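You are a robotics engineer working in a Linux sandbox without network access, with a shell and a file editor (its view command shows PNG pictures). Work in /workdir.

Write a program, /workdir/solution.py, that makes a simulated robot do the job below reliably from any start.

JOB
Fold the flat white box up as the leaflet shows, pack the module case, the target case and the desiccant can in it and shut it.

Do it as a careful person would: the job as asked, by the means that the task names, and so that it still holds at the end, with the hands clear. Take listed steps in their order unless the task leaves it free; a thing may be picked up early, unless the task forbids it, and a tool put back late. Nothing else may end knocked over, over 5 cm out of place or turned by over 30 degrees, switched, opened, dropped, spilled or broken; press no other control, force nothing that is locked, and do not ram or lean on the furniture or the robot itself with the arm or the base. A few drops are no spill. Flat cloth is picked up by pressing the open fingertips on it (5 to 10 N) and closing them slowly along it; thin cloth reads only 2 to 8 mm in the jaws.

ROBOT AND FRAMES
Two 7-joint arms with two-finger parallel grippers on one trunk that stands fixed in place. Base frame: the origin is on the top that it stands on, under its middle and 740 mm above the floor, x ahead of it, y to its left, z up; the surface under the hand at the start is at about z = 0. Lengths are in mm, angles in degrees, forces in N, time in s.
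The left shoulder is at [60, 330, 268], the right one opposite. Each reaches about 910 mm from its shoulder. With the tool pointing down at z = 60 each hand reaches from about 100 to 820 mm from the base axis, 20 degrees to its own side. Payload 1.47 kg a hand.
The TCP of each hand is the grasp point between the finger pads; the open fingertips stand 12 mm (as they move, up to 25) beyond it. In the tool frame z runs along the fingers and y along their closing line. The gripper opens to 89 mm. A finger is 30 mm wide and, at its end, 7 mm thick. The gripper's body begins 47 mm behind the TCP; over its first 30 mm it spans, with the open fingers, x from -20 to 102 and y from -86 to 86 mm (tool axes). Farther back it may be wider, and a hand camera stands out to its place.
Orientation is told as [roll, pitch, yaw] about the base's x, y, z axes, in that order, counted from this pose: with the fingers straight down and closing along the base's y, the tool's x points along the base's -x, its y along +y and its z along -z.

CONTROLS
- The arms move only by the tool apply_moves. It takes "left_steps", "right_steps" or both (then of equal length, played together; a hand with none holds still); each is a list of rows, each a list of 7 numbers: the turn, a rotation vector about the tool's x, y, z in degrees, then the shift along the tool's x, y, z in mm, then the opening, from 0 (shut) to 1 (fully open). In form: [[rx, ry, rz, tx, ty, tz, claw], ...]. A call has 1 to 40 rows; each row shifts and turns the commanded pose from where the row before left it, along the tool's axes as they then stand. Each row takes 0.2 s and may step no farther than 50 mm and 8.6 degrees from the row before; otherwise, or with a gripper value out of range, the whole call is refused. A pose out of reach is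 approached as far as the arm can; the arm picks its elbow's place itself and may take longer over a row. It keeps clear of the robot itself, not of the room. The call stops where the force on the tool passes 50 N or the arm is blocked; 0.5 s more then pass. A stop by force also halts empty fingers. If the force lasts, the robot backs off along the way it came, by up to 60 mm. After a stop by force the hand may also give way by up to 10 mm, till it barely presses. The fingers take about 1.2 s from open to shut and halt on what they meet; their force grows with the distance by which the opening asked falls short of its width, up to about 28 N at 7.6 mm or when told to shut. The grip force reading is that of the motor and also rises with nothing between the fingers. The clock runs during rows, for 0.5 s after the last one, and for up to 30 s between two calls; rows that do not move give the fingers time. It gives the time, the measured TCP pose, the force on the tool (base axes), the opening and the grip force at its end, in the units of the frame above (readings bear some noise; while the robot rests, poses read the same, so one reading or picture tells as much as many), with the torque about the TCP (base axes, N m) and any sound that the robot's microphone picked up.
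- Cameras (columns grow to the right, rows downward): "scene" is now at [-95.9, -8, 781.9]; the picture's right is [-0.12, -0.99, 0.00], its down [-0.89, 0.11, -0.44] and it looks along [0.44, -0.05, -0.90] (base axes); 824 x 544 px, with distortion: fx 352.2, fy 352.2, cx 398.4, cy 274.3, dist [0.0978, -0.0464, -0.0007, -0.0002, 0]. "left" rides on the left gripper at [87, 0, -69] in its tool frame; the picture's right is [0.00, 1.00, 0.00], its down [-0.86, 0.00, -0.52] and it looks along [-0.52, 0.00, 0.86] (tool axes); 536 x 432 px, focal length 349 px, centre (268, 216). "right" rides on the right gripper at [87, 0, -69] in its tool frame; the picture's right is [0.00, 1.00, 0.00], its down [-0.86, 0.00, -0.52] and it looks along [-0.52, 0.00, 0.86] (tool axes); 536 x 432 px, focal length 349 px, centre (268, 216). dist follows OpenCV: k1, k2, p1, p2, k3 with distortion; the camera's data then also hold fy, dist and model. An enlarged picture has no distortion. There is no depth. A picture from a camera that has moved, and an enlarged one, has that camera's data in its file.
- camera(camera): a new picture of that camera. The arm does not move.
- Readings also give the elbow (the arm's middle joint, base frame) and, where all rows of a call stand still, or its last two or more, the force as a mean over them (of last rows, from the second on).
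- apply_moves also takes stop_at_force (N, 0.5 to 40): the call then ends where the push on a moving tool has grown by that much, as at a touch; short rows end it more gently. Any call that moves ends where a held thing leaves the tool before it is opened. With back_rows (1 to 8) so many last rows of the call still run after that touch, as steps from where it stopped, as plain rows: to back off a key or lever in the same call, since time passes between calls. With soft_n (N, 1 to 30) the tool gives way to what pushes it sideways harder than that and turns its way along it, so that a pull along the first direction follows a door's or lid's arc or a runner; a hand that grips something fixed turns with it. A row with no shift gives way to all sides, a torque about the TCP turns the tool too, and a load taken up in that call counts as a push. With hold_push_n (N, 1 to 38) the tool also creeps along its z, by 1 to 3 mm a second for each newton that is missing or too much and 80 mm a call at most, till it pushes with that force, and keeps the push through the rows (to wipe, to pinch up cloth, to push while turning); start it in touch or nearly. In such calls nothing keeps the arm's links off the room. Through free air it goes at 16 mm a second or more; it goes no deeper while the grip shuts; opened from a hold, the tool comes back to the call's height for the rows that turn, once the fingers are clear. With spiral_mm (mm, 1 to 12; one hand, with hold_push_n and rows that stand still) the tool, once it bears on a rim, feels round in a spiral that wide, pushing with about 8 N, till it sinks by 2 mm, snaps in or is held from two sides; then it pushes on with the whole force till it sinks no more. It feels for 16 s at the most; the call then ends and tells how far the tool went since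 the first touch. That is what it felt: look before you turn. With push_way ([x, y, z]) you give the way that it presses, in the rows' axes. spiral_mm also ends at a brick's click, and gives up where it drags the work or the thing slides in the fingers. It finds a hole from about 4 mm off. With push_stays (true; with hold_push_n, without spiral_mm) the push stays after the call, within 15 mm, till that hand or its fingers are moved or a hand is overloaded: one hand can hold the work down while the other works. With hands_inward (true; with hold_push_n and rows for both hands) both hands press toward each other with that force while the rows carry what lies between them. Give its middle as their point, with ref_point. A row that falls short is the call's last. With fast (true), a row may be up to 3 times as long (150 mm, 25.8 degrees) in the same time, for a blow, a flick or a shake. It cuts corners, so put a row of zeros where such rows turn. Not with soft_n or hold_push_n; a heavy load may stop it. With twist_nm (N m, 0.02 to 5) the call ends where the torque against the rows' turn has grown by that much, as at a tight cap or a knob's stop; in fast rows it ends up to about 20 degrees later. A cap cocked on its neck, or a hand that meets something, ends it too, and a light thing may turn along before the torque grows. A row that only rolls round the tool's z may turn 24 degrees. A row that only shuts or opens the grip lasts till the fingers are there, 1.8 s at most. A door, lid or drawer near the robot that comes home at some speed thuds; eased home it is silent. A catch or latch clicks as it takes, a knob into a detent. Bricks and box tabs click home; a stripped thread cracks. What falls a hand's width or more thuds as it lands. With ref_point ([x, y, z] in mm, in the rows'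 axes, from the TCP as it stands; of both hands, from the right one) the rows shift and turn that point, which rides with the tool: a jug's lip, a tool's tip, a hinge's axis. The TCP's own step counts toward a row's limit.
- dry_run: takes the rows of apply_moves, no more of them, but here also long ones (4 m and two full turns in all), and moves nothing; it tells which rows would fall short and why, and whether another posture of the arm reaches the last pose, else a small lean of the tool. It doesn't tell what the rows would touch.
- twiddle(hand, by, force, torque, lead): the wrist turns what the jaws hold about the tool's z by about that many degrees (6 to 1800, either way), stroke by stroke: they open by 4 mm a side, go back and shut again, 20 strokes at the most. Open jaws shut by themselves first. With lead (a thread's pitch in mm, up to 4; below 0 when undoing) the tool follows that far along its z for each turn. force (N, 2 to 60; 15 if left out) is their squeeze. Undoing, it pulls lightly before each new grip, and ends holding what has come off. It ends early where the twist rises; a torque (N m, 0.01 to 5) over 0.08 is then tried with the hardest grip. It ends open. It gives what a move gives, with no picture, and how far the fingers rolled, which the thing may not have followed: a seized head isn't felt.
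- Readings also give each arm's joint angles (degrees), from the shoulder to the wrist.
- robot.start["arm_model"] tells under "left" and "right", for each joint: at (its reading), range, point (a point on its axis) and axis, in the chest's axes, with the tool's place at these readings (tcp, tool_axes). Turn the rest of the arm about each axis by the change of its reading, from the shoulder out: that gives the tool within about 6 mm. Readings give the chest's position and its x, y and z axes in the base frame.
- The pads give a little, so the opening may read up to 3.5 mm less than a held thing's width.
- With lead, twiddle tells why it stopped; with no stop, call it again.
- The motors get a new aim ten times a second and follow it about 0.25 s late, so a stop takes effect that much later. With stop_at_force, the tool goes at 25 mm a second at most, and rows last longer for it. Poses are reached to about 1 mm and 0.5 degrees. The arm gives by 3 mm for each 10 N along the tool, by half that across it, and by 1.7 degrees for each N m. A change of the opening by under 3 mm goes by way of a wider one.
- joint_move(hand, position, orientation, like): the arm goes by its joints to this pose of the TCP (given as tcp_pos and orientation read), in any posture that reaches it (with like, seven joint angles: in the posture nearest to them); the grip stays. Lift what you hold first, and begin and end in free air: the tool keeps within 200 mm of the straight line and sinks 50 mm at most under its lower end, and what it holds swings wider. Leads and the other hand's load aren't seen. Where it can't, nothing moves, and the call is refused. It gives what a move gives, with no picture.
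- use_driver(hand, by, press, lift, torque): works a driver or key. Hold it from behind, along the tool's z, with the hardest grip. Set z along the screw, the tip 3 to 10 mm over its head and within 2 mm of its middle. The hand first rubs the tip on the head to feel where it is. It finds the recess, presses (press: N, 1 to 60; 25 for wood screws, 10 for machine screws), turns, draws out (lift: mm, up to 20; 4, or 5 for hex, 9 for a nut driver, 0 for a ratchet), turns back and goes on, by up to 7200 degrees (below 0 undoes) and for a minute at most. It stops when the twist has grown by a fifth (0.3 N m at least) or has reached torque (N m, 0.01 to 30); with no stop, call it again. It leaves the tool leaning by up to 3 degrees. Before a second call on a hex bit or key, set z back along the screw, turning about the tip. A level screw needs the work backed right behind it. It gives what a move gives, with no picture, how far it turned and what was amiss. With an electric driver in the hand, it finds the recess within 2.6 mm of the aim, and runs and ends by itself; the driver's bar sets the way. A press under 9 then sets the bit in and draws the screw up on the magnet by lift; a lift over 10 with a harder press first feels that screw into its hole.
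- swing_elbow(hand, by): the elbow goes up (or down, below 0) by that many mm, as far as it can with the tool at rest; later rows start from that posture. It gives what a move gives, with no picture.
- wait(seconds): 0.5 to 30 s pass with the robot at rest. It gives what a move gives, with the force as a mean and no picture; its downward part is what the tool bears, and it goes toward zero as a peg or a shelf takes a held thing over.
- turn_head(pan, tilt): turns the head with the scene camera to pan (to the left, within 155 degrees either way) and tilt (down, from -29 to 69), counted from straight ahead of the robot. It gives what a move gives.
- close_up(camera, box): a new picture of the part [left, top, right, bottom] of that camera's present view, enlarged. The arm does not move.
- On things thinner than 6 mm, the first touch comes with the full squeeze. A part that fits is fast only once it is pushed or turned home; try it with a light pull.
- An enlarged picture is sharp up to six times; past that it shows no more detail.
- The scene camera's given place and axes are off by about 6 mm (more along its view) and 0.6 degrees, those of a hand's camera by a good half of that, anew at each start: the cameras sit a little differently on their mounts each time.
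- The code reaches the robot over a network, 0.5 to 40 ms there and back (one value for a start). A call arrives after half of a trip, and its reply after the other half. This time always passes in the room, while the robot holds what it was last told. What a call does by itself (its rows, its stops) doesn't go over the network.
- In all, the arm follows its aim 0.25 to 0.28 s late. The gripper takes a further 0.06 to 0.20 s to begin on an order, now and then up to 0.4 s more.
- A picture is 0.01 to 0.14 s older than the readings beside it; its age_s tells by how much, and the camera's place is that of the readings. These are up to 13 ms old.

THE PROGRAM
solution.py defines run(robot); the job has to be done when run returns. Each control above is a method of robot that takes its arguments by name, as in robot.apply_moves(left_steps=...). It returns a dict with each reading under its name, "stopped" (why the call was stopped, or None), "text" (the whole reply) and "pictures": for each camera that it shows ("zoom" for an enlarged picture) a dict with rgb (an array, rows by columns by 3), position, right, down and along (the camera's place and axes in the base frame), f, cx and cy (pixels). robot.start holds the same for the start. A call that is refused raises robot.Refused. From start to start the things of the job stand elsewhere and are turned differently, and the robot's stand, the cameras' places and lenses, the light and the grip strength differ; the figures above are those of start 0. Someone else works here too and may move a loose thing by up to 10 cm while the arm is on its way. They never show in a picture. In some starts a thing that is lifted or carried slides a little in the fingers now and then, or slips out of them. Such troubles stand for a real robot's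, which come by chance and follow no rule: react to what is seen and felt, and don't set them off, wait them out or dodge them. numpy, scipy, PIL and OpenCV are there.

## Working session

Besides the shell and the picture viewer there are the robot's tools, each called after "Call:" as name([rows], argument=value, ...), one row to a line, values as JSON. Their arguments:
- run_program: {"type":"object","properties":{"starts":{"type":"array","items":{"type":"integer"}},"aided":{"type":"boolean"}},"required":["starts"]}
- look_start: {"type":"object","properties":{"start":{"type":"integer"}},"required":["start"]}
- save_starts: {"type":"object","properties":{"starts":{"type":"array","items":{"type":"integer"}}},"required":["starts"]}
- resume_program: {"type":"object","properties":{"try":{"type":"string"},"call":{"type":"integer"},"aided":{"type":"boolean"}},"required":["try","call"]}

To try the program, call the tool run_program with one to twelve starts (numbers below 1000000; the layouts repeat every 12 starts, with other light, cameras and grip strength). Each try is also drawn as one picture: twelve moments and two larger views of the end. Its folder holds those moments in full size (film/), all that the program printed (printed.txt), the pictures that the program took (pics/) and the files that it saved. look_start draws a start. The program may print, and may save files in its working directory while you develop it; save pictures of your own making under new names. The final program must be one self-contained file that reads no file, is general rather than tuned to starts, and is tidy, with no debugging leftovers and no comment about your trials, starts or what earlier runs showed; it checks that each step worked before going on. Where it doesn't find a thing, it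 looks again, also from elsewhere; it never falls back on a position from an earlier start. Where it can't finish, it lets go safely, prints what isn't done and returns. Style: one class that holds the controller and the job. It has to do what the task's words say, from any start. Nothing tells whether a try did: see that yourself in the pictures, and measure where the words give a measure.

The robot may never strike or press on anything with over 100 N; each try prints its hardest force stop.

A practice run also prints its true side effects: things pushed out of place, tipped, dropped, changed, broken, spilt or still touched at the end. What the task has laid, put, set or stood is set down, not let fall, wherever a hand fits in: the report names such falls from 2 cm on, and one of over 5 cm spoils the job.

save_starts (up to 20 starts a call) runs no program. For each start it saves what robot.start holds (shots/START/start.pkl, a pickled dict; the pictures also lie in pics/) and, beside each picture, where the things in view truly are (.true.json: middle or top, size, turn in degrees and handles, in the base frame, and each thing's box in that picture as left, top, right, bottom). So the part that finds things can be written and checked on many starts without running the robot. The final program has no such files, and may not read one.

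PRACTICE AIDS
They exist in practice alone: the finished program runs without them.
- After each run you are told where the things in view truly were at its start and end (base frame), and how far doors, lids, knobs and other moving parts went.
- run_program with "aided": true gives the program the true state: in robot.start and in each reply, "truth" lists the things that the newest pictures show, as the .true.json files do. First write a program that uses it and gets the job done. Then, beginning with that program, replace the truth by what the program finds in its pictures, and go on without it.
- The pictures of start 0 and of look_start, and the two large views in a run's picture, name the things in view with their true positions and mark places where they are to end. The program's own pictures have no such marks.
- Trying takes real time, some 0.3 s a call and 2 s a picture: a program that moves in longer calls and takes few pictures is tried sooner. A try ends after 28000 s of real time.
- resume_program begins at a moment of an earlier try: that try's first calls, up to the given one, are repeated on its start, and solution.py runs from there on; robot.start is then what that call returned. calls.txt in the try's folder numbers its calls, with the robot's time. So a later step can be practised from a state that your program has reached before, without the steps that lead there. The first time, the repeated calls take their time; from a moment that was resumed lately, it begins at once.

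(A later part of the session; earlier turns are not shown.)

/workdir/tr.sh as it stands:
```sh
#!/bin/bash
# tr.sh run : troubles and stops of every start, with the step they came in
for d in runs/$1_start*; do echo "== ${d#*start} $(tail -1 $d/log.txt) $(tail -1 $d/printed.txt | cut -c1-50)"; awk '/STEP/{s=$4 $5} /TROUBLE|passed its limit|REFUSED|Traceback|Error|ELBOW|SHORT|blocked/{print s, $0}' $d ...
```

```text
truly, parts that move: flat white box right front ear turns from 90 (shut) to 0 (open) degrees: 0 at the start, -2.4 to 143.3 on the way, 89.5 at the end; flat white box right side turns from 90 (shut) to 0 (open) degrees: 0 at the start, -0.1 to 135.4 on the way, 89 at the end; flat white box right back ear turns from 90 (shut) to 0 (open) degrees: 0 at the start, -2.4 to 141.7 on the way, 89.4 at the end; flat white box wall top turns from 90 (shut) to 0 (open) degrees: 0 at the start, 0 to 128.3 on the way, 85.4 at the end; flat white box front wall turns from 90 (shut) to 0 (open) degrees: -0 at the start, -0 to 94 on the way, 89.2 at the end; flat white box inner wall turns from 90 (shut) to 0 (open) degrees: 0 at the start, -3.6 to 109 on the way, 93.5 at the end; flat white box right lid wing turns from 90 (shut) to 0 (open) degrees: 0 at the start, -0.3 to 172 on the way, 102.2 at the end; flat white box lid flap turns from 90 (shut) to 0 (open) degrees: 0 at the start, -1.4 to 107.3 on the way, 85.9 at the end
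The box is folded, packed and shut.

start 54: the program ran to its end; ended at 1137 s after 739 calls; force stops 0; side effects: none; picture: runs/065_start54/film.png
truly, at the start (base frame, mm): flat white box middle [132.0, 174.0, 2.0], turned -7.0 degrees; module case middle [563.0, -504.0, 10.0], turned -82.0 degrees; flat white box inside top [132.0, 176.0, 3.0], turned -7.0 degrees; target case middle [432.0, -289.0, 11.0], turned 116.0 degrees; desiccant can middle [315.0, -497.0, 14.0], turned -151.0 degrees; leaflet middle [498.0, 17.0, 133.0], turned -89.0 degrees; hex key middle [499.0, -352.0, 1.0], turned -78.0 degrees; hex key middle [259.0, -412.0, 2.0], turned -104.0 degrees; flat white box right front ear middle [225.0, 60.0, 2.0], turned to 0.0 degrees (shut 90.0, open 0.0)
truly, at the end (base frame, mm): flat white box middle [255.0, 0.0, 2.0], turned 0.0 degrees; target case middle [292.0, -20.0, 14.0], turned -90.0 degrees; desiccant can middle [292.0, 50.0, 17.0], turned -101.0 degrees; flat white box wall top middle [255.0, -79.0, 41.0], turned to 84.0 degrees (shut 90.0, open 0.0); flat white box front wall middle [255.0, -82.0, 21.0], turned to 89.2 degrees (shut 90.0, open 0.0); flat white box inner wall middle [255.0, -75.0, 22.0], turned to 94.9 degrees (shut 90.0, open 0.0); flat white box lid flap middle [255.0, -70.0, 25.0], turned to 86.1 degrees (shut 90.0, open 0.0); flat white box right side middle [342.0, 0.0, 21.0], turned to 88.9 degrees (shut 90.0, open 0.0); flat white box right lid wing middle [335.0, 4.0, 26.0], turned to 100.2 degrees (shut 90.0, open 0.0); flat white box lid middle [255.0, 7.0, 41.0], turned to 93.1 degrees (shut 90.0, open 0.0); hex key middle [259.0, -412.0, 2.0], turned -104.0 degrees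; hex key middle [499.0, -352.0, 1.0], turned -78.0 degrees; flat white box right back ear middle [320.0, 78.0, 21.0], turned to 89.4 degrees (shut 90.0, open 0.0); flat white box back wall middle [255.0, 83.0, 21.0], turned to 86.8 degrees (shut 90.0, open 0.0); leaflet middle [498.0, 17.0, 133.0], turned -89.0 degrees; flat white box left side middle [168.0, 0.0, 21.0], turned to 88.9 degrees (shut 90.0, open 0.0)
truly, parts that move: flat white box right front ear turns from 90 (shut) to 0 (open) degrees: 0 at the start, -2.5 to 143.9 on the way, 89.5 at the end; flat white box lid turns from 90 (shut) to 0 (open) degrees: 0 at the start, -3.5 to 93.1 on the way, 93.1 at the end; flat white box lid flap turns from 90 (shut) to 0 (open) degrees: 0 at the start, -0.5 to 110 on the way, 86.1 at the end; flat white box back wall turns from 90 (shut) to 0 (open) degrees: -0 at the start, -2 to 90.7 on the way, 86.8 at the end; flat white box right side turns from 90 (shut) to 0 (open) degrees: 0 at the start, 0 to 135.5 on the way, 88.9 at the end; flat white box inner wall turns from 90 (shut) to 0 (open) degrees: 0 at the start, -3.7 to 109.9 on the way, 94.9 at the end; flat white box right back ear turns from 90 (shut) to 0 (open) degrees: 0 at the start, -1.2 to 140.7 on the way, 89.4 at the end; flat white box wall top turns from 90 (shut) to 0 (open) degrees: 0 at the start, 0 to 123.6 on the way, 84 at the end
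The box is folded, packed and shut.

start 55: the program ran to its end; ended at 1231 s after 822 calls; force stops 0; side effects: none; picture: runs/065_start55/film.png
truly, at the start (base frame, mm): flat white box middle [215.0, 29.0, 2.0], turned 167.0 degrees; module case middle [398.0, -433.0, 10.0], turned 74.0 degrees; flat white box inside top [214.0, 27.0, 3.0], turned 167.0 degrees; target case middle [289.0, -375.0, 11.0], turned -14.0 degrees; desiccant can middle [332.0, -224.0, 14.0], turned -134.0 degrees; leaflet middle [504.0, -22.0, 133.0], turned -93.0 degrees; flat white box left side middle [318.0, 6.0, 2.0], turned to 0.0 degrees (shut 90.0, open 0.0); hex key middle [499.0, -352.0, 1.0], turned -78.0 degrees; flat white box left back ear middle [296.0, -92.0, 2.0], turned to 0.0 degrees (shut 90.0, open 0.0); flat white box left front ear middle [340.0, 106.0, 2.0], turned to 0.0 degrees (shut 90.0, open 0.0); flat white box left lid wing middle [266.0, -187.0, 2.0], turned to 0.0 degrees (shut 90.0, open 0.0); flat white box back wall middle [193.0, -70.0, 2.0], turned to -0.0 degrees (shut 90.0, open 0.0); flat white box front wall middle [237.0, 128.0, 2.0], turned to -0.0 degrees (shut 90.0, open 0.0); flat white box wall top middle [242.0, 150.0, 2.0], turned to 0.0 degrees (shut 90.0, open 0.0); flat white box inner wall middle [247.0, 172.0, 2.0], turned to 0.0 degrees (shut 90.0, open 0.0); flat white box lid middle [172.0, -164.0, 2.0], turned to 0.0 degrees (shut 90.0, open 0.0)
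truly, at the end (base frame, mm): flat white box middle [257.0, -2.0, 2.0], turned 0.0 degrees; module case middle [222.0, -1.0, 13.0], turned -90.0 degrees; flat white box inside top [257.0, 0.0, 3.0], turned 0.0 degrees; target case middle [292.0, -22.0, 14.0], turned -90.0 degrees; desiccant can middle [293.0, -157.0, 14.0], turned -167.0 degrees; flat white box lid flap middle [256.0, 228.0, 137.0], turned to 57.4 degrees (shut 90.0, open 0.0); flat white box right lid wing middle [335.0, 163.0, 87.0], turned to 102.6 degrees (shut 90.0, open 0.0); flat white box lid middle [256.0, 170.0, 74.0], turned to -0.4 degrees (shut 90.0, open 0.0); flat white box wall top middle [258.0, -81.0, 41.0], turned to 85.7 degrees (shut 90.0, open 0.0); flat white box front wall middle [258.0, -84.0, 21.0], turned to 89.2 degrees (shut 90.0, open 0.0); flat white box inner wall middle [258.0, -77.0, 22.0], turned to 93.2 degrees (shut 90.0, open 0.0); flat white box left lid wing middle [177.0, 162.0, 87.0], turned to 100.6 degrees (shut 90.0, open 0.0); flat white box right side middle [344.0, -2.0, 21.0], turned to 88.5 degrees (shut 90.0, open 0.0); hex key middle [259.0, -412.0, 2.0], turned -103.0 degrees; leaflet middle [504.0, -22.0, 133.0], turned -93.0 degrees; flat white box back wall middle [257.0, 95.0, 14.0], turned to 39.1 degrees (shut 90.0, open 0.0)
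truly, parts that move: flat white box left side turns from 90 (shut) to 0 (open) degrees: 0 at the start, 0 to 135.8 on the way, 88.5 at the end; flat white box left back ear turns from 90 (shut) to 0 (open) degrees: 0 at the start, -3.1 to 147.2 on the way, 85.4 at the end; flat white box left front ear turns from 90 (shut) to 0 (open) degrees: 0 at the start, -3.1 to 150.3 on the way, 89.5 at the end; flat white box left lid wing turns from 90 (shut) to 0 (open) degrees: 0 at the start, 0 to 172 on the way, 100.6 at the end; flat white box back wall turns from 90 (shut) to 0 (open) degrees: -0 at the start, -1.5 to 90.6 on the way, 39.1 at the end; flat white box front wall turns from 90 (shut) to 0 (open) degrees: -0 at the start, -0 to 94.2 on the way, 89.2 at the end; flat white box wall top turns from 90 (shut) to 0 (open) degrees: 0 at the start, 0 to 126 on the way, 85.7 at the end; flat white box inner wall turns from 90 (shut) to 0 (open) degrees: 0 at the start, -7.9 to 109 on the way, 93.2 at the end
Stopped because the desiccant can was not found. Not done: packing, shutting the box.

start 56: the program ran to its end; ended at 1206 s after 791 calls; force stops 0; side effects: none; picture: runs/065_start56/film.png
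truly, at the start (base frame, mm): flat white box middle [164.0, 176.0, 2.0], turned 174.0 degrees; module case middle [374.0, -217.0, 10.0], turned -60.0 degrees; flat white box inside top [163.0, 174.0, 3.0], turned 174.0 degrees; target case middle [432.0, -399.0, 11.0], turned 115.0 degrees; desiccant can middle [530.0, -240.0, 15.0], turned 120.0 degrees; leaflet middle [498.0, 138.0, 133.0], turned -86.0 degrees; hex key middle [494.0, -199.0, 1.0], turned -47.0 degrees; flat white box left back ear middle [259.0, 65.0, 2.0], turned to 0.0 degrees (shut 90.0, open 0.0); flat white box left side middle [269.0, 165.0, 2.0], turned to 0.0 degrees (shut 90.0, open 0.0); hex key middle [259.0, -262.0, 2.0], turned -104.0 degrees; flat white box left lid wing middle [239.0, -33.0, 2.0], turned to 0.0 degrees (shut 90.0, open 0.0); flat white box left front ear middle [280.0, 267.0, 2.0], turned to 0.0 degrees (shut 90.0, open 0.0); flat white box back wall middle [153.0, 75.0, 2.0], turned to -0.0 degrees (shut 90.0, open 0.0); flat white box lid middle [143.0, -21.0, 2.0], turned to 0.0 degrees (shut 90.0, open 0.0); flat white box lid flap middle [134.0, -112.0, 2.0], turned to 0.0 degrees (shut 90.0, open 0.0); flat white box front wall middle [174.0, 276.0, 2.0], turned to -0.0 degrees (shut 90.0, open 0.0)
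truly, at the end (base frame, mm): flat white box middle [254.0, 0.0, 2.0], turned 0.0 degrees; target case middle [291.0, -20.0, 14.0], turned -90.0 degrees; desiccant can middle [291.0, 46.0, 17.0], turned 127.0 degrees; hex key middle [259.0, -262.0, 2.0], turned -104.0 degrees; flat white box wall top middle [254.0, -79.0, 41.0], turned to 85.4 degrees (shut 90.0, open 0.0); flat white box front wall middle [254.0, -82.0, 21.0], turned to 89.2 degrees (shut 90.0, open 0.0); flat white box inner wall middle [254.0, -75.0, 22.0], turned to 93.6 degrees (shut 90.0, open 0.0); flat white box lid flap middle [254.0, -70.0, 26.0], turned to 86.2 degrees (shut 90.0, open 0.0); hex key middle [494.0, -199.0, 1.0], turned -47.0 degrees; flat white box right side middle [341.0, 0.0, 21.0], turned to 88.9 degrees (shut 90.0, open 0.0); flat white box right lid wing middle [333.0, 4.0, 26.0], turned to 99.9 degrees (shut 90.0, open 0.0); leaflet middle [498.0, 138.0, 133.0], turned -86.0 degrees; flat white box lid middle [254.0, 7.0, 41.0], turned to 92.9 degrees (shut 90.0, open 0.0); flat white box right back ear middle [318.0, 78.0, 21.0], turned to 89.4 degrees (shut 90.0, open 0.0); flat white box back wall middle [254.0, 83.0, 21.0], turned to 86.8 degrees (shut 90.0, open 0.0); flat white box left side middle [167.0, 0.0, 21.0], turned to 88.9 degrees (shut 90.0, open 0.0)
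truly, parts that move: flat white box left back ear turns from 90 (shut) to 0 (open) degrees: 0 at the start, -1.7 to 146 on the way, 89.4 at the end; flat white box left side turns from 90 (shut) to 0 (open) degrees: 0 at the start, 0 to 135.1 on the way, 88.9 at the end; flat white box left lid wing turns from 90 (shut) to 0 (open) degrees: 0 at the start, 0 to 172 on the way, 100 at the end; flat white box left front ear turns from 90 (shut) to 0 (open) degrees: 0 at the start, -1.7 to 147.2 on the way, 89.5 at the end; flat white box back wall turns from 90 (shut) to 0 (open) degrees: -0 at the start, -2.5 to 90.6 on the way, 86.8 at the end; flat white box lid turns from 90 (shut) to 0 (open) degrees: 0 at the start, -3.5 to 92.9 on the way, 92.9 at the end; flat white box lid flap turns from 90 (shut) to 0 (open) degrees: 0 at the start, -0.4 to 107.1 on the way, 86.2 at the end; flat white box front wall turns from 90 (shut) to 0 (open) degrees: -0 at the start, -0 to 93.8 on the way, 89.2 at the end
The box is folded, packed and shut.

start 57: the program ran to its end; ended at 1165 s after 750 calls; force stops 0; side effects: none; picture: runs/065_start57/film.png
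truly, at the start (base frame, mm): flat white box middle [177.0, 50.0, 2.0], turned 47.0 degrees; module case middle [452.0, -344.0, 10.0], turned 175.0 degrees; flat white box inside top [176.0, 51.0, 3.0], turned 47.0 degrees; target case middle [250.0, -393.0, 11.0], turned 74.0 degrees; desiccant can middle [585.0, -246.0, 14.0], turned 151.0 degrees; flat white box inner wall middle [284.0, -51.0, 2.0], turned to 0.0 degrees (shut 90.0, open 0.0); flat white box wall top middle [267.0, -35.0, 2.0], turned to 0.0 degrees (shut 90.0, open 0.0); flat white box right front ear middle [324.0, 57.0, 2.0], turned to 0.0 degrees (shut 90.0, open 0.0); flat white box front wall middle [251.0, -20.0, 2.0], turned to -0.0 degrees (shut 90.0, open 0.0); hex key middle [499.0, -152.0, 1.0], turned -78.0 degrees; leaflet middle [510.0, 189.0, 133.0], turned -91.0 degrees; flat white box left front ear middle [179.0, -97.0, 2.0], turned to 0.0 degrees (shut 90.0, open 0.0); flat white box right side middle [250.0, 127.0, 2.0], turned to 0.0 degrees (shut 90.0, open 0.0); flat white box left side middle [104.0, -27.0, 2.0], turned to 0.0 degrees (shut 90.0, open 0.0); flat white box right back ear middle [176.0, 196.0, 2.0], turned to 0.0 degrees (shut 90.0, open 0.0); flat white box back wall middle [103.0, 119.0, 2.0], turned to -0.0 degrees (shut 90.0, open 0.0)
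truly, at the end (base frame, mm): flat white box middle [255.0, 0.0, 2.0], turned 0.0 degrees; flat white box inside top [255.0, 1.0, 3.0], turned 0.0 degrees; target case middle [291.0, -20.0, 14.0], turned -90.0 degrees; desiccant can middle [293.0, 44.0, 17.0], turned -103.0 degrees; hex key middle [259.0, -212.0, 2.0], turned -104.0 degrees; flat white box wall top middle [254.0, -79.0, 41.0], turned to 85.3 degrees (shut 90.0, open 0.0); flat white box front wall middle [254.0, -82.0, 21.0], turned to 89.2 degrees (shut 90.0, open 0.0); flat white box inner wall middle [254.0, -75.0, 22.0], turned to 93.6 degrees (shut 90.0, open 0.0); flat white box lid flap middle [254.0, -71.0, 25.0], turned to 86.0 degrees (shut 90.0, open 0.0); leaflet middle [510.0, 189.0, 133.0], turned -91.0 degrees; hex key middle [499.0, -152.0, 1.0], turned -78.0 degrees; flat white box right side middle [342.0, -1.0, 21.0], turned to 89.0 degrees (shut 90.0, open 0.0); flat white box right lid wing middle [334.0, 4.0, 26.0], turned to 102.2 degrees (shut 90.0, open 0.0); flat white box lid middle [255.0, 7.0, 40.0], turned to 93.3 degrees (shut 90.0, open 0.0); flat white box right back ear middle [320.0, 78.0, 21.0], turned to 89.3 degrees (shut 90.0, open 0.0); flat white box back wall middle [256.0, 82.0, 21.0], turned to 86.8 degrees (shut 90.0, open 0.0)
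truly, parts that move: flat white box inner wall turns from 90 (shut) to 0 (open) degrees: 0 at the start, -7.8 to 108.9 on the way, 93.6 at the end; flat white box wall top turns from 90 (shut) to 0 (open) degrees: 0 at the start, 0 to 124.6 on the way, 85.3 at the end; flat white box right front ear turns from 90 (shut) to 0 (open) degrees: 0 at the start, -10.4 to 141.5 on the way, 89.5 at the end; flat white box front wall turns from 90 (shut) to 0 (open) degrees: -0 at the start, -0 to 92.8 on the way, 89.2 at the end; flat white box left front ear turns from 90 (shut) to 0 (open) degrees: 0 at the start, -1.9 to 146.5 on the way, 89.5 at the end; flat white box right side turns from 90 (shut) to 0 (open) degrees: 0 at the start, 0 to 139.2 on the way, 89 at the end; flat white box left side turns from 90 (shut) to 0 (open) degrees: 0 at the start, 0 to 135.2 on the way, 89 at the end; flat white box right back ear turns from 90 (shut) to 0 (open) degrees: 0 at the start, -10.4 to 144.3 on the way, 89.3 at the end
The box is folded, packed and shut.

start 58: the program ran to its end; ended at 1216 s after 793 calls; force stops 0; side effects: none; picture: runs/065_start58/film.png
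truly, at the start (base frame, mm): flat white box middle [214.0, 250.0, 2.0], turned 180.0 degrees; module case middle [420.0, -355.0, 10.0], turned -120.0 degrees; flat white box inside top [214.0, 249.0, 3.0], turned 180.0 degrees; target case middle [187.0, -192.0, 11.0], turned 80.0 degrees; desiccant can middle [362.0, 78.0, 14.0], turned 161.0 degrees; hex key middle [499.0, -152.0, 1.0], turned -78.0 degrees; leaflet middle [505.0, 130.0, 133.0], turned -93.0 degrees; flat white box left back ear middle [319.0, 149.0, 2.0], turned to 0.0 degrees (shut 90.0, open 0.0); flat white box left lid wing middle [309.0, 50.0, 2.0], turned to 0.0 degrees (shut 90.0, open 0.0); flat white box left side middle [320.0, 250.0, 2.0], turned to 0.0 degrees (shut 90.0, open 0.0); flat white box back wall middle [213.0, 149.0, 2.0], turned to -0.0 degrees (shut 90.0, open 0.0); flat white box lid middle [213.0, 53.0, 2.0], turned to 0.0 degrees (shut 90.0, open 0.0); flat white box left front ear middle [321.0, 352.0, 2.0], turned to 0.0 degrees (shut 90.0, open 0.0); flat white box lid flap middle [212.0, -38.0, 2.0], turned to 0.0 degrees (shut 90.0, open 0.0); flat white box right back ear middle [108.0, 151.0, 2.0], turned to 0.0 degrees (shut 90.0, open 0.0); flat white box right lid wing middle [116.0, 51.0, 2.0], turned to 0.0 degrees (shut 90.0, open 0.0)
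truly, at the end (base frame, mm): flat white box middle [254.0, 0.0, 2.0], turned 0.0 degrees; target case middle [291.0, -20.0, 14.0], turned -90.0 degrees; desiccant can middle [292.0, 47.0, 17.0], turned 113.0 degrees; hex key middle [259.0, -212.0, 2.0], turned -104.0 degrees; flat white box wall top middle [254.0, -79.0, 41.0], turned to 84.8 degrees (shut 90.0, open 0.0); flat white box front wall middle [254.0, -82.0, 21.0], turned to 89.2 degrees (shut 90.0, open 0.0); flat white box inner wall middle [254.0, -75.0, 22.0], turned to 94.1 degrees (shut 90.0, open 0.0); flat white box lid flap middle [254.0, -71.0, 24.0], turned to 89.2 degrees (shut 90.0, open 0.0); hex key middle [499.0, -152.0, 1.0], turned -78.0 degrees; flat white box right lid wing middle [334.0, 2.0, 26.0], turned to 100.1 degrees (shut 90.0, open 0.0); flat white box right side middle [341.0, 0.0, 21.0], turned to 88.9 degrees (shut 90.0, open 0.0); flat white box lid middle [254.0, 5.0, 40.0], turned to 90.8 degrees (shut 90.0, open 0.0); leaflet middle [506.0, 129.0, 133.0], turned -93.0 degrees; flat white box right back ear middle [319.0, 78.0, 21.0], turned to 89.5 degrees (shut 90.0, open 0.0); flat white box back wall middle [254.0, 82.0, 21.0], turned to 89.5 degrees (shut 90.0, open 0.0); flat white box left lid wing middle [175.0, 3.0, 26.0], turned to 100.5 degrees (shut 90.0, open 0.0)
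truly, parts that move: flat white box left back ear turns from 90 (shut) to 0 (open) degrees: 0 at the start, -6.8 to 146.5 on the way, 89.5 at the end; flat white box left lid wing turns from 90 (shut) to 0 (open) degrees: 0 at the start, 0 to 172 on the way, 100.5 at the end; flat white box left side turns from 90 (shut) to 0 (open) degrees: 0 at the start, -0.1 to 137.5 on the way, 88.9 at the end; flat white box back wall turns from 90 (shut) to 0 (open) degrees: -0 at the start, -2.5 to 90.6 on the way, 89.5 at the end; flat white box lid turns from 90 (shut) to 0 (open) degrees: 0 at the start, -3.4 to 90.8 on the way, 90.8 at the end; flat white box left front ear turns from 90 (shut) to 0 (open) degrees: 0 at the start, -6.8 to 145.1 on the way, 89.5 at the end; flat white box lid flap turns from 90 (shut) to 0 (open) degrees: 0 at the start, -0.4 to 109.6 on the way, 89.2 at the end; flat white box right back ear turns from 90 (shut) to 0 (open) degrees: 0 at the start, -4.5 to 141.7 on the way, 89.5 at the end
The box is folded, packed and shut.

start 59: the program ran to its end; ended at 1185 s after 784 calls; force stops 1, the hardest at 50 N; side effects: none; picture: runs/065_start59/film.png
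truly, at the start (base frame, mm): flat white box middle [194.0, 20.0, 2.0], turned 36.0 degrees; module case middle [460.0, -548.0, 10.0], turned 173.0 degrees; flat white box inside top [193.0, 21.0, 3.0], turned 36.0 degrees; target case middle [154.0, -498.0, 11.0], turned 147.0 degrees; desiccant can middle [473.0, -305.0, 15.0], turned 104.0 degrees; leaflet middle [495.0, -37.0, 133.0], turned -83.0 degrees; flat white box right front ear middle [340.0, 0.0, 2.0], turned to 0.0 degrees (shut 90.0, open 0.0); flat white box inner wall middle [281.0, -98.0, 2.0], turned to 0.0 degrees (shut 90.0, open 0.0); flat white box wall top middle [268.0, -80.0, 2.0], turned to 0.0 degrees (shut 90.0, open 0.0); flat white box front wall middle [255.0, -62.0, 2.0], turned to -0.0 degrees (shut 90.0, open 0.0); flat white box right side middle [280.0, 83.0, 2.0], turned to 0.0 degrees (shut 90.0, open 0.0); flat white box left front ear middle [170.0, -125.0, 2.0], turned to 0.0 degrees (shut 90.0, open 0.0); test socket middle [182.0, -979.0, 6.0], turned -84.0 degrees; hex key middle [499.0, -352.0, 1.0], turned -78.0 degrees; test socket middle [100.0, -979.0, 6.0], turned -95.0 degrees; hex key middle [259.0, -412.0, 2.0], turned -104.0 degrees
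truly, at the end (base frame, mm): flat white box middle [256.0, 2.0, 2.0], turned 0.0 degrees; target case middle [291.0, -17.0, 14.0], turned 90.0 degrees; flat white box wall top middle [256.0, -77.0, 41.0], turned to 85.6 degrees (shut 90.0, open 0.0); flat white box right front ear middle [318.0, -77.0, 21.0], turned to 89.5 degrees (shut 90.0, open 0.0); flat white box front wall middle [256.0, -80.0, 21.0], turned to 89.2 degrees (shut 90.0, open 0.0); flat white box inner wall middle [256.0, -73.0, 22.0], turned to 93.4 degrees (shut 90.0, open 0.0); flat white box lid flap middle [256.0, -69.0, 25.0], turned to 86.0 degrees (shut 90.0, open 0.0); leaflet middle [495.0, -37.0, 133.0], turned -83.0 degrees; flat white box right side middle [342.0, 2.0, 21.0], turned to 89.0 degrees (shut 90.0, open 0.0); flat white box right lid wing middle [335.0, 6.0, 26.0], turned to 99.3 degrees (shut 90.0, open 0.0); flat white box lid middle [256.0, 9.0, 40.0], turned to 93.3 degrees (shut 90.0, open 0.0); hex key middle [259.0, -412.0, 2.0], turned -104.0 degrees; hex key middle [499.0, -352.0, 1.0], turned -78.0 degrees; flat white box right back ear middle [320.0, 80.0, 21.0], turned to 89.3 degrees (shut 90.0, open 0.0); flat white box back wall middle [256.0, 84.0, 21.0], turned to 86.8 degrees (shut 90.0, open 0.0); flat white box left side middle [169.0, 2.0, 21.0], turned to 89.0 degrees (shut 90.0, open 0.0)
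truly, parts that move: flat white box right front ear turns from 90 (shut) to 0 (open) degrees: 0 at the start, -9.9 to 139.9 on the way, 89.5 at the end; flat white box inner wall turns from 90 (shut) to 0 (open) degrees: 0 at the start, -3.6 to 108.8 on the way, 93.4 at the end; flat white box wall top turns from 90 (shut) to 0 (open) degrees: 0 at the start, 0 to 125.6 on the way, 85.6 at the end; flat white box front wall turns from 90 (shut) to 0 (open) degrees: -0 at the start, -0 to 94.7 on the way, 89.2 at the end; flat white box right side turns from 90 (shut) to 0 (open) degrees: 0 at the start, 0 to 138.9 on the way, 89 at the end; flat white box left front ear turns from 90 (shut) to 0 (open) degrees: 0 at the start, -5.9 to 145.8 on the way, 89.5 at the end; flat white box right lid wing turns from 90 (shut) to 0 (open) degrees: 0 at the start, -0.1 to 172 on the way, 99.3 at the end; flat white box right back ear turns from 90 (shut) to 0 (open) degrees: 0 at the start, -9.8 to 140.9 on the way, 89.3 at the end
The box is folded, packed and shut.
```

```bash
cd /workdir; ./tr.sh 065
```

```text
== 48 END 460 Stopped because the inner wall did not bend. Not d
crease_roll() [333 546s] TROUBLE the inner wall did not bend
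crease_roll() [393 639s] TROUBLE the inner wall did not bend
crease_roll() [452 731s] TROUBLE the inner wall did not bend
== 49 END 722 Stopped because the target case could not be taken
pack() <630> stopped in row 5 (right hand): LIMIT at 50 N 
pack() [630 1008s] TROUBLE the right hand was held up: stopped in row 5 (right hand): the force on the tool passed it
pack() <648> stopped in row 7 (right hand): LIMIT at 57 N 
pack() [648 1032s] TROUBLE the right hand was held up: stopped in row 7 (right hand): the force on the tool passed it
pack() [713 1112s] TROUBLE the target case could not be taken
== 50 END 810 The box is folded, packed and shut.
fold_wing(-1,) [519 863s] TROUBLE the wing slipped past the finger
fold_wing(-1,) <521> stopped in row 3 (right hand): LIMIT at 50 N 
== 51 END 785 The box is folded, packed and shut.
pack() [554 905s] TROUBLE the right hand was held up: stopped in row 2 (right hand): the held thing left the tool; t
== 52 END 1146 Stopped because the module case could not be taken
pack() [738 1148s] TROUBLE the module case could not be taken
pack() [937 1415s] TROUBLE the module case could not be taken
pack() [1136 1669s] TROUBLE the module case could not be taken
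== 53 END 769 The box is folded, packed and shut.
fold_wing(-1,) [478 788s] TROUBLE the wing slipped past the finger
fold_wing(-1,) <480> stopped in row 3 (right hand): LIMIT at 50 N 
== 54 END 739 The box is folded, packed and shut.
fold_sides() <64> ELBOW [-39.2, 419.8, 535.0]
== 55 END 822 Stopped because the desiccant can was not found. N
pack() [623 990s] TROUBLE the box has shifted
pack() [744 1130s] TROUBLE the desiccant can was not found
pack() [813 1216s] TROUBLE the desiccant can was not found
== 56 END 791 The box is folded, packed and shut.
pack() [622 991s] TROUBLE the right hand was held up: stopped in row 5 (right hand): the held thing left the tool; t
== 57 END 750 The box is folded, packed and shut.
== 58 END 793 The box is folded, packed and shut.
lock_front() <430> ELBOW [-44.5, 418.5, 531.1]
== 59 END 784 The box is folded, packed and shut.
fold_sides() <76> stopped in row 2 (left hand): LIMIT at 50 N 
fold_sides() [76 89s] TROUBLE the left hand was held up: stopped in row 2 (left hand): LIMIT at[136.4 -0.6 -0.2] F[-0. -0.4 0.1] w
pack() [626 979s] TROUBLE the right hand was held up: stopped in row 2 (right hand): the held thing left the tool; t
```

```bash
cd /workdir && ls && cat p0_head.py p1_motion.py
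```

```text
__pycache__
dev.py
e.py
e1.py
e2.py
e3.py
e70.py
e71.py
ed.py
eg.py
ih.py
job.py
job_v1.py
job_v2.py
kin.py
last.sh
lg.sh
lib.py
m.png
m1.txt
m2.txt
mk.sh
mk2.sh
mock.py
mock_st.py
mont.py
mosaic.py
off.py
p0_head.py
p1_motion.py
p2_see.py
p3_fold.py
p4_rest.py
p5_pack.py
p6_shut.py
p7_run.py
pics
pp.py
rect.py
res.npy
runs
see0.py
shots
solution.py
st.py
start0
t.py
t1.py
t2.py
t3.py
t4.py
t5.py
t6.py
t7.py
t8.py
t9.py
tc.py
tr.sh
vw.py
import re
from contextlib import suppress
from itertools import product

import cv2
import numpy as np
from scipy import ndimage
from scipy.optimize import least_squares
from scipy.spatial.distance import cdist
from scipy.spatial.transform import Rotation

HANDS = ("left", "right")
TRIES = 3
DOWN = np.diag([-1.0, 1.0, -1.0])
UP = np.array([0.0, 0.0, 1.0])
OPEN = 89.0
WRIST = 247.0
TWIST = {"left": 24.0, "right": 0.0}
MAST = np.array([(45, 0, 70)] + [(0, 0, z) for z in range(0, 600, 25)])

# The fingers (mm)
PLATE = 6.1
BAR = 12.7
BAR_START = 8.0
HALF_FINGER = 15.5

# The blank (mm); a runs across it and b from its front to its lid, both from the middle of the floor
CARD = 3.2
SIDE = 86.6
END = 81.6
WALL = 39.1
EAR = 78.3
WING = 82.5
LID = 152.8
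LID_TOP = 222.2
LID_PLANE = 87.0
RIM = WALL + CARD / 2
FRONT_EDGE = [(0, -164), (30, -164), (30, -167), (65, -167), (65, -164), (81, -164), (83.5, -127.8)]
SIDE_EDGE = [(89.6, -128.2), (113.5, -128.2), (123.7, -108), (123.7, -78.3), (125.7, -78.3), (125.7, 78.3),
             (123.7, 78.3), (123.7, 104), (113.5, 124), (90, 124)]
LID_EDGE = [(90, 128.6), (95.3, 132.4), (101, 139), (106.7, 147.7), (113.3, 160.5), (113.3, 254.5), (83.7, 266),
            (82.5, 273.4), (77.5, 273.4), (66, 303.8), (0, 303.8)]
TRAY_EDGE = [(0, -84), (88.8, -84), (88.8, 78)]

# The ways of a fingertip that lifts a side and the inner wall: (out from the crease, up, push on the edge)
SIDE_LIFT = [(39.1, 2.5, 19), (38.1, 8.5, 19), (35.1, 17, 19), (30.8, 23.5, 18), (23, 28, 17), (13.7, 34, 16),
             (3.4, 37, 15)]
ROLL_LIFT = [(43, 1.5, 14), (42, 11, 14), (40, 19, 13), (37.5, 25, 12), (31, 32.5, 9.5), (23.3, 37, 8), (14.5, 39.5, 7)]
ROLL_PUSH = [(47, 2), (44, 7), (39, 13), (31, 17), (22, 13), (14, 6.5), (6, 7), (0, 8.5), (-8, 10.5)]

# The things to pack: their size, the size of their label or lid, and their place (a, b) in the box (mm)
THINGS = {"module case": dict(size=(104, 52, 20), face=(89.5, 37.5), home=(-38, 5)),
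          "target case": dict(size=(70, 48, 22), face=(57, 34.5), home=(36, -19)),
          "desiccant can": dict(size=(29, 29, 26), face=(29, 27.5), home=(36, 45))}

# Places (mm)
WORK = (245.0, 15.0)
LID_SHIFT = (12.0, -85.0)
PACKING = (255.0, 0.0)
ASIDE = (350.0, 370.0, 340.0)
PARK = {"left": ((320.0, 330.0, 180.0), 245), "right": ((320.0, -220.0, 180.0), 110)}
SURVEY = [(370, 150, 340, 180, -8), (370, -110, 340, 180, -8), (400, -380, 340, 180, -8), (480, -160, 340, 180, -22),
          (480, -440, 340, 180, -22), (330, -540, 340, 180, 0), (400, -250, 340, 270, 0), (400, -450, 340, 90, 0)]
CELL = 2.0
TABLE = np.dstack(np.meshgrid(np.arange(-200, 700, CELL), np.arange(-800, 600, CELL), indexing="ij"))


class Failure(Exception):
    """A step did not work and could not be put right."""


def vec(*values):
    return np.array(values, float)


def turn(axis, degrees):
    return Rotation.from_euler(axis, degrees, degrees=True).as_matrix()


def unit(degrees):
    return vec(np.cos(np.radians(degrees)), np.sin(np.radians(degrees)))


def heading(v):
    return np.degrees(np.arctan2(v[1], v[0]))


def tip_length(width):
    """How far the fingertips stand beyond the TCP at this opening."""
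    return np.sqrt(55.0 ** 2 - (width / 2 - 9.0) ** 2) - 29.8


def tool(yaw, lean_a=0.0, lean_b=0.0):
    """Axes of a tool that points down, its wrist leaning toward +a and +b by these angles."""
    return turn("y", lean_a) @ turn("x", -lean_b) @ turn("z", yaw) @ DOWN


def raised(points, z):
    """Points of the table's plane, lifted to this height."""
    return np.concatenate([points, np.broadcast_to(z, points.shape[:-1])[..., None]], axis=-1)


def placed(points, pose):
    """Points of a thing's own plane, for the thing at this (x, y, yaw)."""
    return np.asarray(points) @ turn("z", pose[2])[:2, :2].T + pose[:2]


def along_edges(*edges):
    """Points and outward normals along these (corners, side), where side -1 mirrors the corners."""
    points, normals = [], []
    for corners, side in edges:
        for start, end in zip(np.array(corners), np.array(corners[1:])):
            length = np.linalg.norm(end - start)
            way = (end - start) / length
            for step in np.arange(3, length - 2.9, 3):
                points.append((start + step * way) * (side, 1))
                normals.append((side * way[1], -way[0]))
    return np.array(points), np.array(normals)


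def both(corners):
    return (corners, 1), (corners, -1)


def cells(points):
    """The indices of the table's cells under these points."""
    index = np.clip(np.rint((points - TABLE[0, 0]) / CELL), 0, np.array(TABLE.shape[:2]) - 1).astype(int)
    return index[..., 0], index[..., 1]


def distance_to(taken):
    """For each cell of the table, how far the nearest taken one is; below zero inside of them."""
    return CELL * (ndimage.distance_transform_edt(~taken) - ndimage.distance_transform_edt(taken))


def covered(corners):
    """The cells of the table under this polygon."""
    polygon = np.int32(np.column_stack(cells(corners)[::-1]))
    return cv2.fillPoly(np.zeros(TABLE.shape[:2], np.uint8), [polygon], 1) > 0


def rectangle(length, width):
    return np.array([(1, 1), (-1, 1), (-1, -1), (1, -1)]) * (length / 2, width / 2)


class BoxPacker:
    def __init__(self, robot):
        self.robot = robot
        self.state = robot.start
        self.models = robot.start["arm_model"]
        self.chest = vec(*robot.start["chest position"])
        self.bias = {h: np.zeros(3) for h in HANDS}
        self.mount = {h: np.zeros(6) for h in HANDS}
        self.aim = {h: self.pose(h) + (min(OPEN, self.state[h + "_width"]),) for h in HANDS}
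        self.holder = self.strain = self.load = None
        self.box = None
        self.flat_sides, self.flat_wings = [1, -1], [1, -1]
        self.flat_front = True
        self.tray = False
        self.things, self.placed = {}, set()
        self.wall = np.inf
        self.work = self.taken = self.leaflet = None

    # ---------------------------------------------------------------- motion

    def call(self, name, **args):
        reply = getattr(self.robot, name)(**args)
        if "left_tcp_pos" in reply:
            self.state = reply
        return reply

    def pose(self, hand):
        return self.bias[hand] + self.state[hand + "_tcp_pos"], turn("xyz", self.state[hand + "_orientation"]) @ DOWN

    def force(self, hand):
        return vec(*self.state[hand + "_force"])

    def move_both(self, paths, step=25.0, angle=8.0, laden=False, **options):
        """Leads each hand through its waypoints (place, axes, opening), in step with the other."""
        tracks = {h: [self.aim[h]] for h in paths}
        for goals in zip(*paths.values()):
            starts = [tracks[h][-1] for h in paths]
            turns = [Rotation.from_matrix(s[1].T @ g[1]).as_rotvec() for s, g in zip(starts, goals)]
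            count = max(max(np.linalg.norm(g[0] - s[0]) / step, np.degrees(np.linalg.norm(t)) / angle)
                        for s, g, t in zip(starts, goals, turns))
            count = max(1, int(np.ceil(count - 1e-6)))
            for hand, s, g, t in zip(paths, starts, goals, turns):
                tracks[hand] += [(s[0] + k * (g[0] - s[0]), s[1] @ Rotation.from_rotvec(k * t).as_matrix(),
                                  s[2] + k * (g[2] - s[2])) for k in np.arange(1, count + 1) / count]
        for first in range(0, len(next(iter(tracks.values()))) - 1, 40):
            parts = {h: track[first:first + 41] for h, track in tracks.items()}
            rows = {h + "_steps": [self.row(a, b) for a, b in zip(part, part[1:])] for h, part in parts.items()}
            reply = self.call("apply_moves", **rows, **options)
            self.aim.update({h: part[-1] for h, part in parts.items()})
            if reply["stopped"] or "as far as the arm can" in reply["text"]:
                self.settle(*paths)
                stop = re.search(r"row (\d+).*left the tool", reply["stopped"] or "")
                if stop and not laden:
                    if self.holder not in (None, *paths):
                        self.press(self.holder, *self.strain)
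                    rest = {h: track[first + int(stop[1]):] for h, track in tracks.items()}
                    return self.move_both(rest, step, angle, **options)
                return reply["stopped"] or "the arm fell short"
        return None

    def settle(self, *hands):
        """Takes the measured pose as the one that the next rows start from."""
        self.aim.update({h: self.pose(h) + self.aim[h][2:] for h in hands})

    @staticmethod
    def row(start, goal):
        spin = Rotation.from_matrix(start[1].T @ goal[1]).as_rotvec(degrees=True)
        return [float(x) for x in (*spin, *(start[1].T @ (goal[0] - start[0])), np.clip(goal[2] / OPEN, 0, 1))]

    def move(self, hand, *waypoints, **options):
        stopped = self.move_both({hand: waypoints}, **options)
        if stopped:
            raise Failure(f"the {hand} hand was held up: {stopped}")

    def feel(self, hand, waypoint, force=2.0, step=1.0):
        """Moves toward the waypoint till the hand touches something, and tells whether it did."""
        return bool(self.move_both({hand: [waypoint]}, step, stop_at_force=force))

    def grip(self, hand, width):
        return self.move(hand, self.aim[hand][:2] + (width,))

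    def shifted(self, hand, shift):
        place, axes, width = self.aim[hand]
        return place + shift, axes, width

    def shoulder(self, hand):
        return self.chest + self.models[hand]["point"][0]

    def chain(self, hand, joints):
        """The TCP, the tool's axes, and a point and the axis of each joint, at these joint angles."""
        model = self.models[hand]
        spin, shift, points, axes = np.eye(3), self.chest, [], []
        for point, axis, angle in zip(np.array(model["point"]), np.array(model["axis"]), joints - vec(*model["at"])):
            points.append(spin @ point + shift)
            axes.append(spin @ axis)
            step = Rotation.from_rotvec(axis * angle, degrees=True).as_matrix()
            shift, spin = shift + spin @ (point - step @ point), spin @ step
        return spin @ model["tcp"] + shift, spin @ np.transpose(model["tool_axes"]), np.array(points), np.array(axes)

    def posture(self, hand, place, axes):
        """Joint angles that give this pose with the elbow upright."""
        sign, twist = np.sign(self.models[hand]["axis"][0][2]), TWIST[hand]
        joints = vec(sign * heading(place - WRIST * axes[:, 2] - self.shoulder(hand)) - twist, -10, twist, 120, 0, 70, 0)
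        joints[6] = sign * heading(self.chain(hand, joints)[1].T @ axes[:, 0])
        for _ in range(40):
            tcp, now, points, hinges = self.chain(hand, joints)
            error = np.r_[place - tcp, 300 * Rotation.from_matrix(axes @ now.T).as_rotvec()]
            jacobian = np.vstack([np.cross(hinges, tcp - points).T, 300 * hinges.T])
            jacobian[:, 2] = 0
            step = np.degrees(jacobian.T @ np.linalg.solve(jacobian @ jacobian.T + 100 * np.eye(6), error))
            joints += step * 20 / max(20, np.abs(step).max())
            if np.abs(step).max() < 0.1:
                break
        joints[6] = (joints[6] + 180) % 360 - 180
        return joints

    def body(self, hand, waypoint):
        """The elbow, and points along the middle of the arm, the hand and its camera, at this waypoint."""
        place, axes, _ = waypoint
        joints = self.chain(hand, self.posture(hand, place, axes))[2]
        spine = [joints[0] * (1, 1, 0), *joints[[0, 3, 5]],
                 *place + np.array([(0, 0, -WRIST), (0, 0, -65), (60, 0, -65)]) @ axes.T]
        return joints[3], np.linspace(spine[:-1], spine[1:], 12).reshape(-1, 3)

    def jump(self, hand, place, axes):
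        """Goes by the joints to a pose in free air, ending with the elbow upright."""
        angles = Rotation.from_matrix(axes @ DOWN).as_euler("xyz", degrees=True)
        self.call("joint_move", hand=hand, position=place.tolist(), orientation=angles.tolist(),
                  like=self.posture(hand, place, axes).tolist())
        self.settle(hand)
        if np.linalg.norm(self.aim[hand][0] - place) > 10:
            raise Failure(f"the {hand} arm could not be brought round")

    def raise_elbow(self, hand):
        """Brings the elbow back up where the moves have twisted the upper arm."""
        joints = vec(*self.state[hand + "_joint angles"])
        if abs(joints[2] - TWIST[hand]) > 20 and abs(joints[2]) > 12:
            goal = self.posture(hand, *self.pose(hand))
            now, wanted = (self.chain(hand, each)[2][3, 2] for each in (joints, goal))
            with suppress(self.robot.Refused):
                self.call("swing_elbow", hand=hand, by=float(wanted - now + 20 * (joints[2] * goal[2] <= 0)))
            self.settle(hand)

    def bearing(self, hand, waypoint):
        """A waypoint's yaw, lean and opening, the yaw counted so that the wrist's stop is never crossed."""
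        place, axes, width = waypoint
        lean = Rotation.align_vectors([axes[:, 2]], [-UP])[0]
        stop = heading(place - WRIST * axes[:, 2] - self.shoulder(hand))
        yaw = stop + (heading(-lean.inv().apply(axes[:, 0])) - stop) % 360
        return vec(yaw, *lean.as_rotvec(degrees=True) @ tool(yaw), width)

    def route(self, hand, goal, height):
        """Waypoints that lead straight to above the goal, no lower than this, and keep off the arm's own base."""
        base, ends = self.shoulder(hand)[:2], (self.aim[hand], goal)
        start, end = (vec(*(w[0][:2] - base), max(w[0][2], height), *self.bearing(hand, w)) for w in ends)
        count = int(max(np.linalg.norm((end - start)[:3]) / 34, np.linalg.norm((end - start)[3:7]) / 7.5)) + 2
        bulge = abs(heading(end) - heading(start)) * np.sin(np.linspace(0, np.pi, count))
        radii = np.minimum(np.linspace(np.hypot(*start[:2]), np.hypot(*end[:2]), count) + bulge / 2, 300)
        return [(vec(*(base + p[:2] * max(1, radius / np.hypot(*p[:2]))), p[2]),
                 tool(p[3]) @ Rotation.from_rotvec(p[4:7], degrees=True).as_matrix(), p[7])
                for p, radius in zip(np.linspace(start, end, count), radii)]

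    def off_wall(self, waypoint):
        """How far the hand keeps from the wall behind the table at this waypoint."""
        place, axes, width = waypoint
        half = max(55, 42 + width / 2)
        corners = np.array([(102, 25, -62), (20, half, -50), (-20, half, -50), (-55, 30, -100)])
        return self.wall - place[0] - (np.vstack([corners, corners * (1, -1, 1)]) @ axes[0]).max()

    def travel(self, hand, goal, height=95.0, **options):
        """Goes to the goal through free air in legs, as the errors of relative steps add up."""
        route = [(w[0] + (min(0, self.off_wall(w)), 0, 0), *w[1:]) for w in self.route(hand, goal, height)]
        legs = len(route) // 7 + 1
        for k in range(legs):
            self.move(hand, *route[k * len(route) // legs:(k + 1) * len(route) // legs], step=37, **options)
            self.settle(hand)
            self.raise_elbow(hand)
        self.move(hand, route[-1], goal, **options)

    def park(self, hand, height=130.0):
        """Brings the hand, open, to where it waits with its camera on the work place."""
        place, yaw = PARK[hand]
        if np.linalg.norm(self.aim[hand][0] - place) > 5:
            self.travel(hand, (vec(*place), tool(yaw), OPEN), height)
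            if abs(self.state[hand + "_joint angles"][2] - TWIST[hand]) > 10:
                with suppress(self.robot.Refused):
                    self.jump(hand, vec(*place), tool(yaw))

    def give_way(self):
        """Lifts the left hand clear of all that the right one may have to reach."""
        if self.aim["left"][0][2] < 320:
            self.park("left")
            self.travel("left", (vec(*ASIDE), tool(PARK["left"][1]), 0.0))
```

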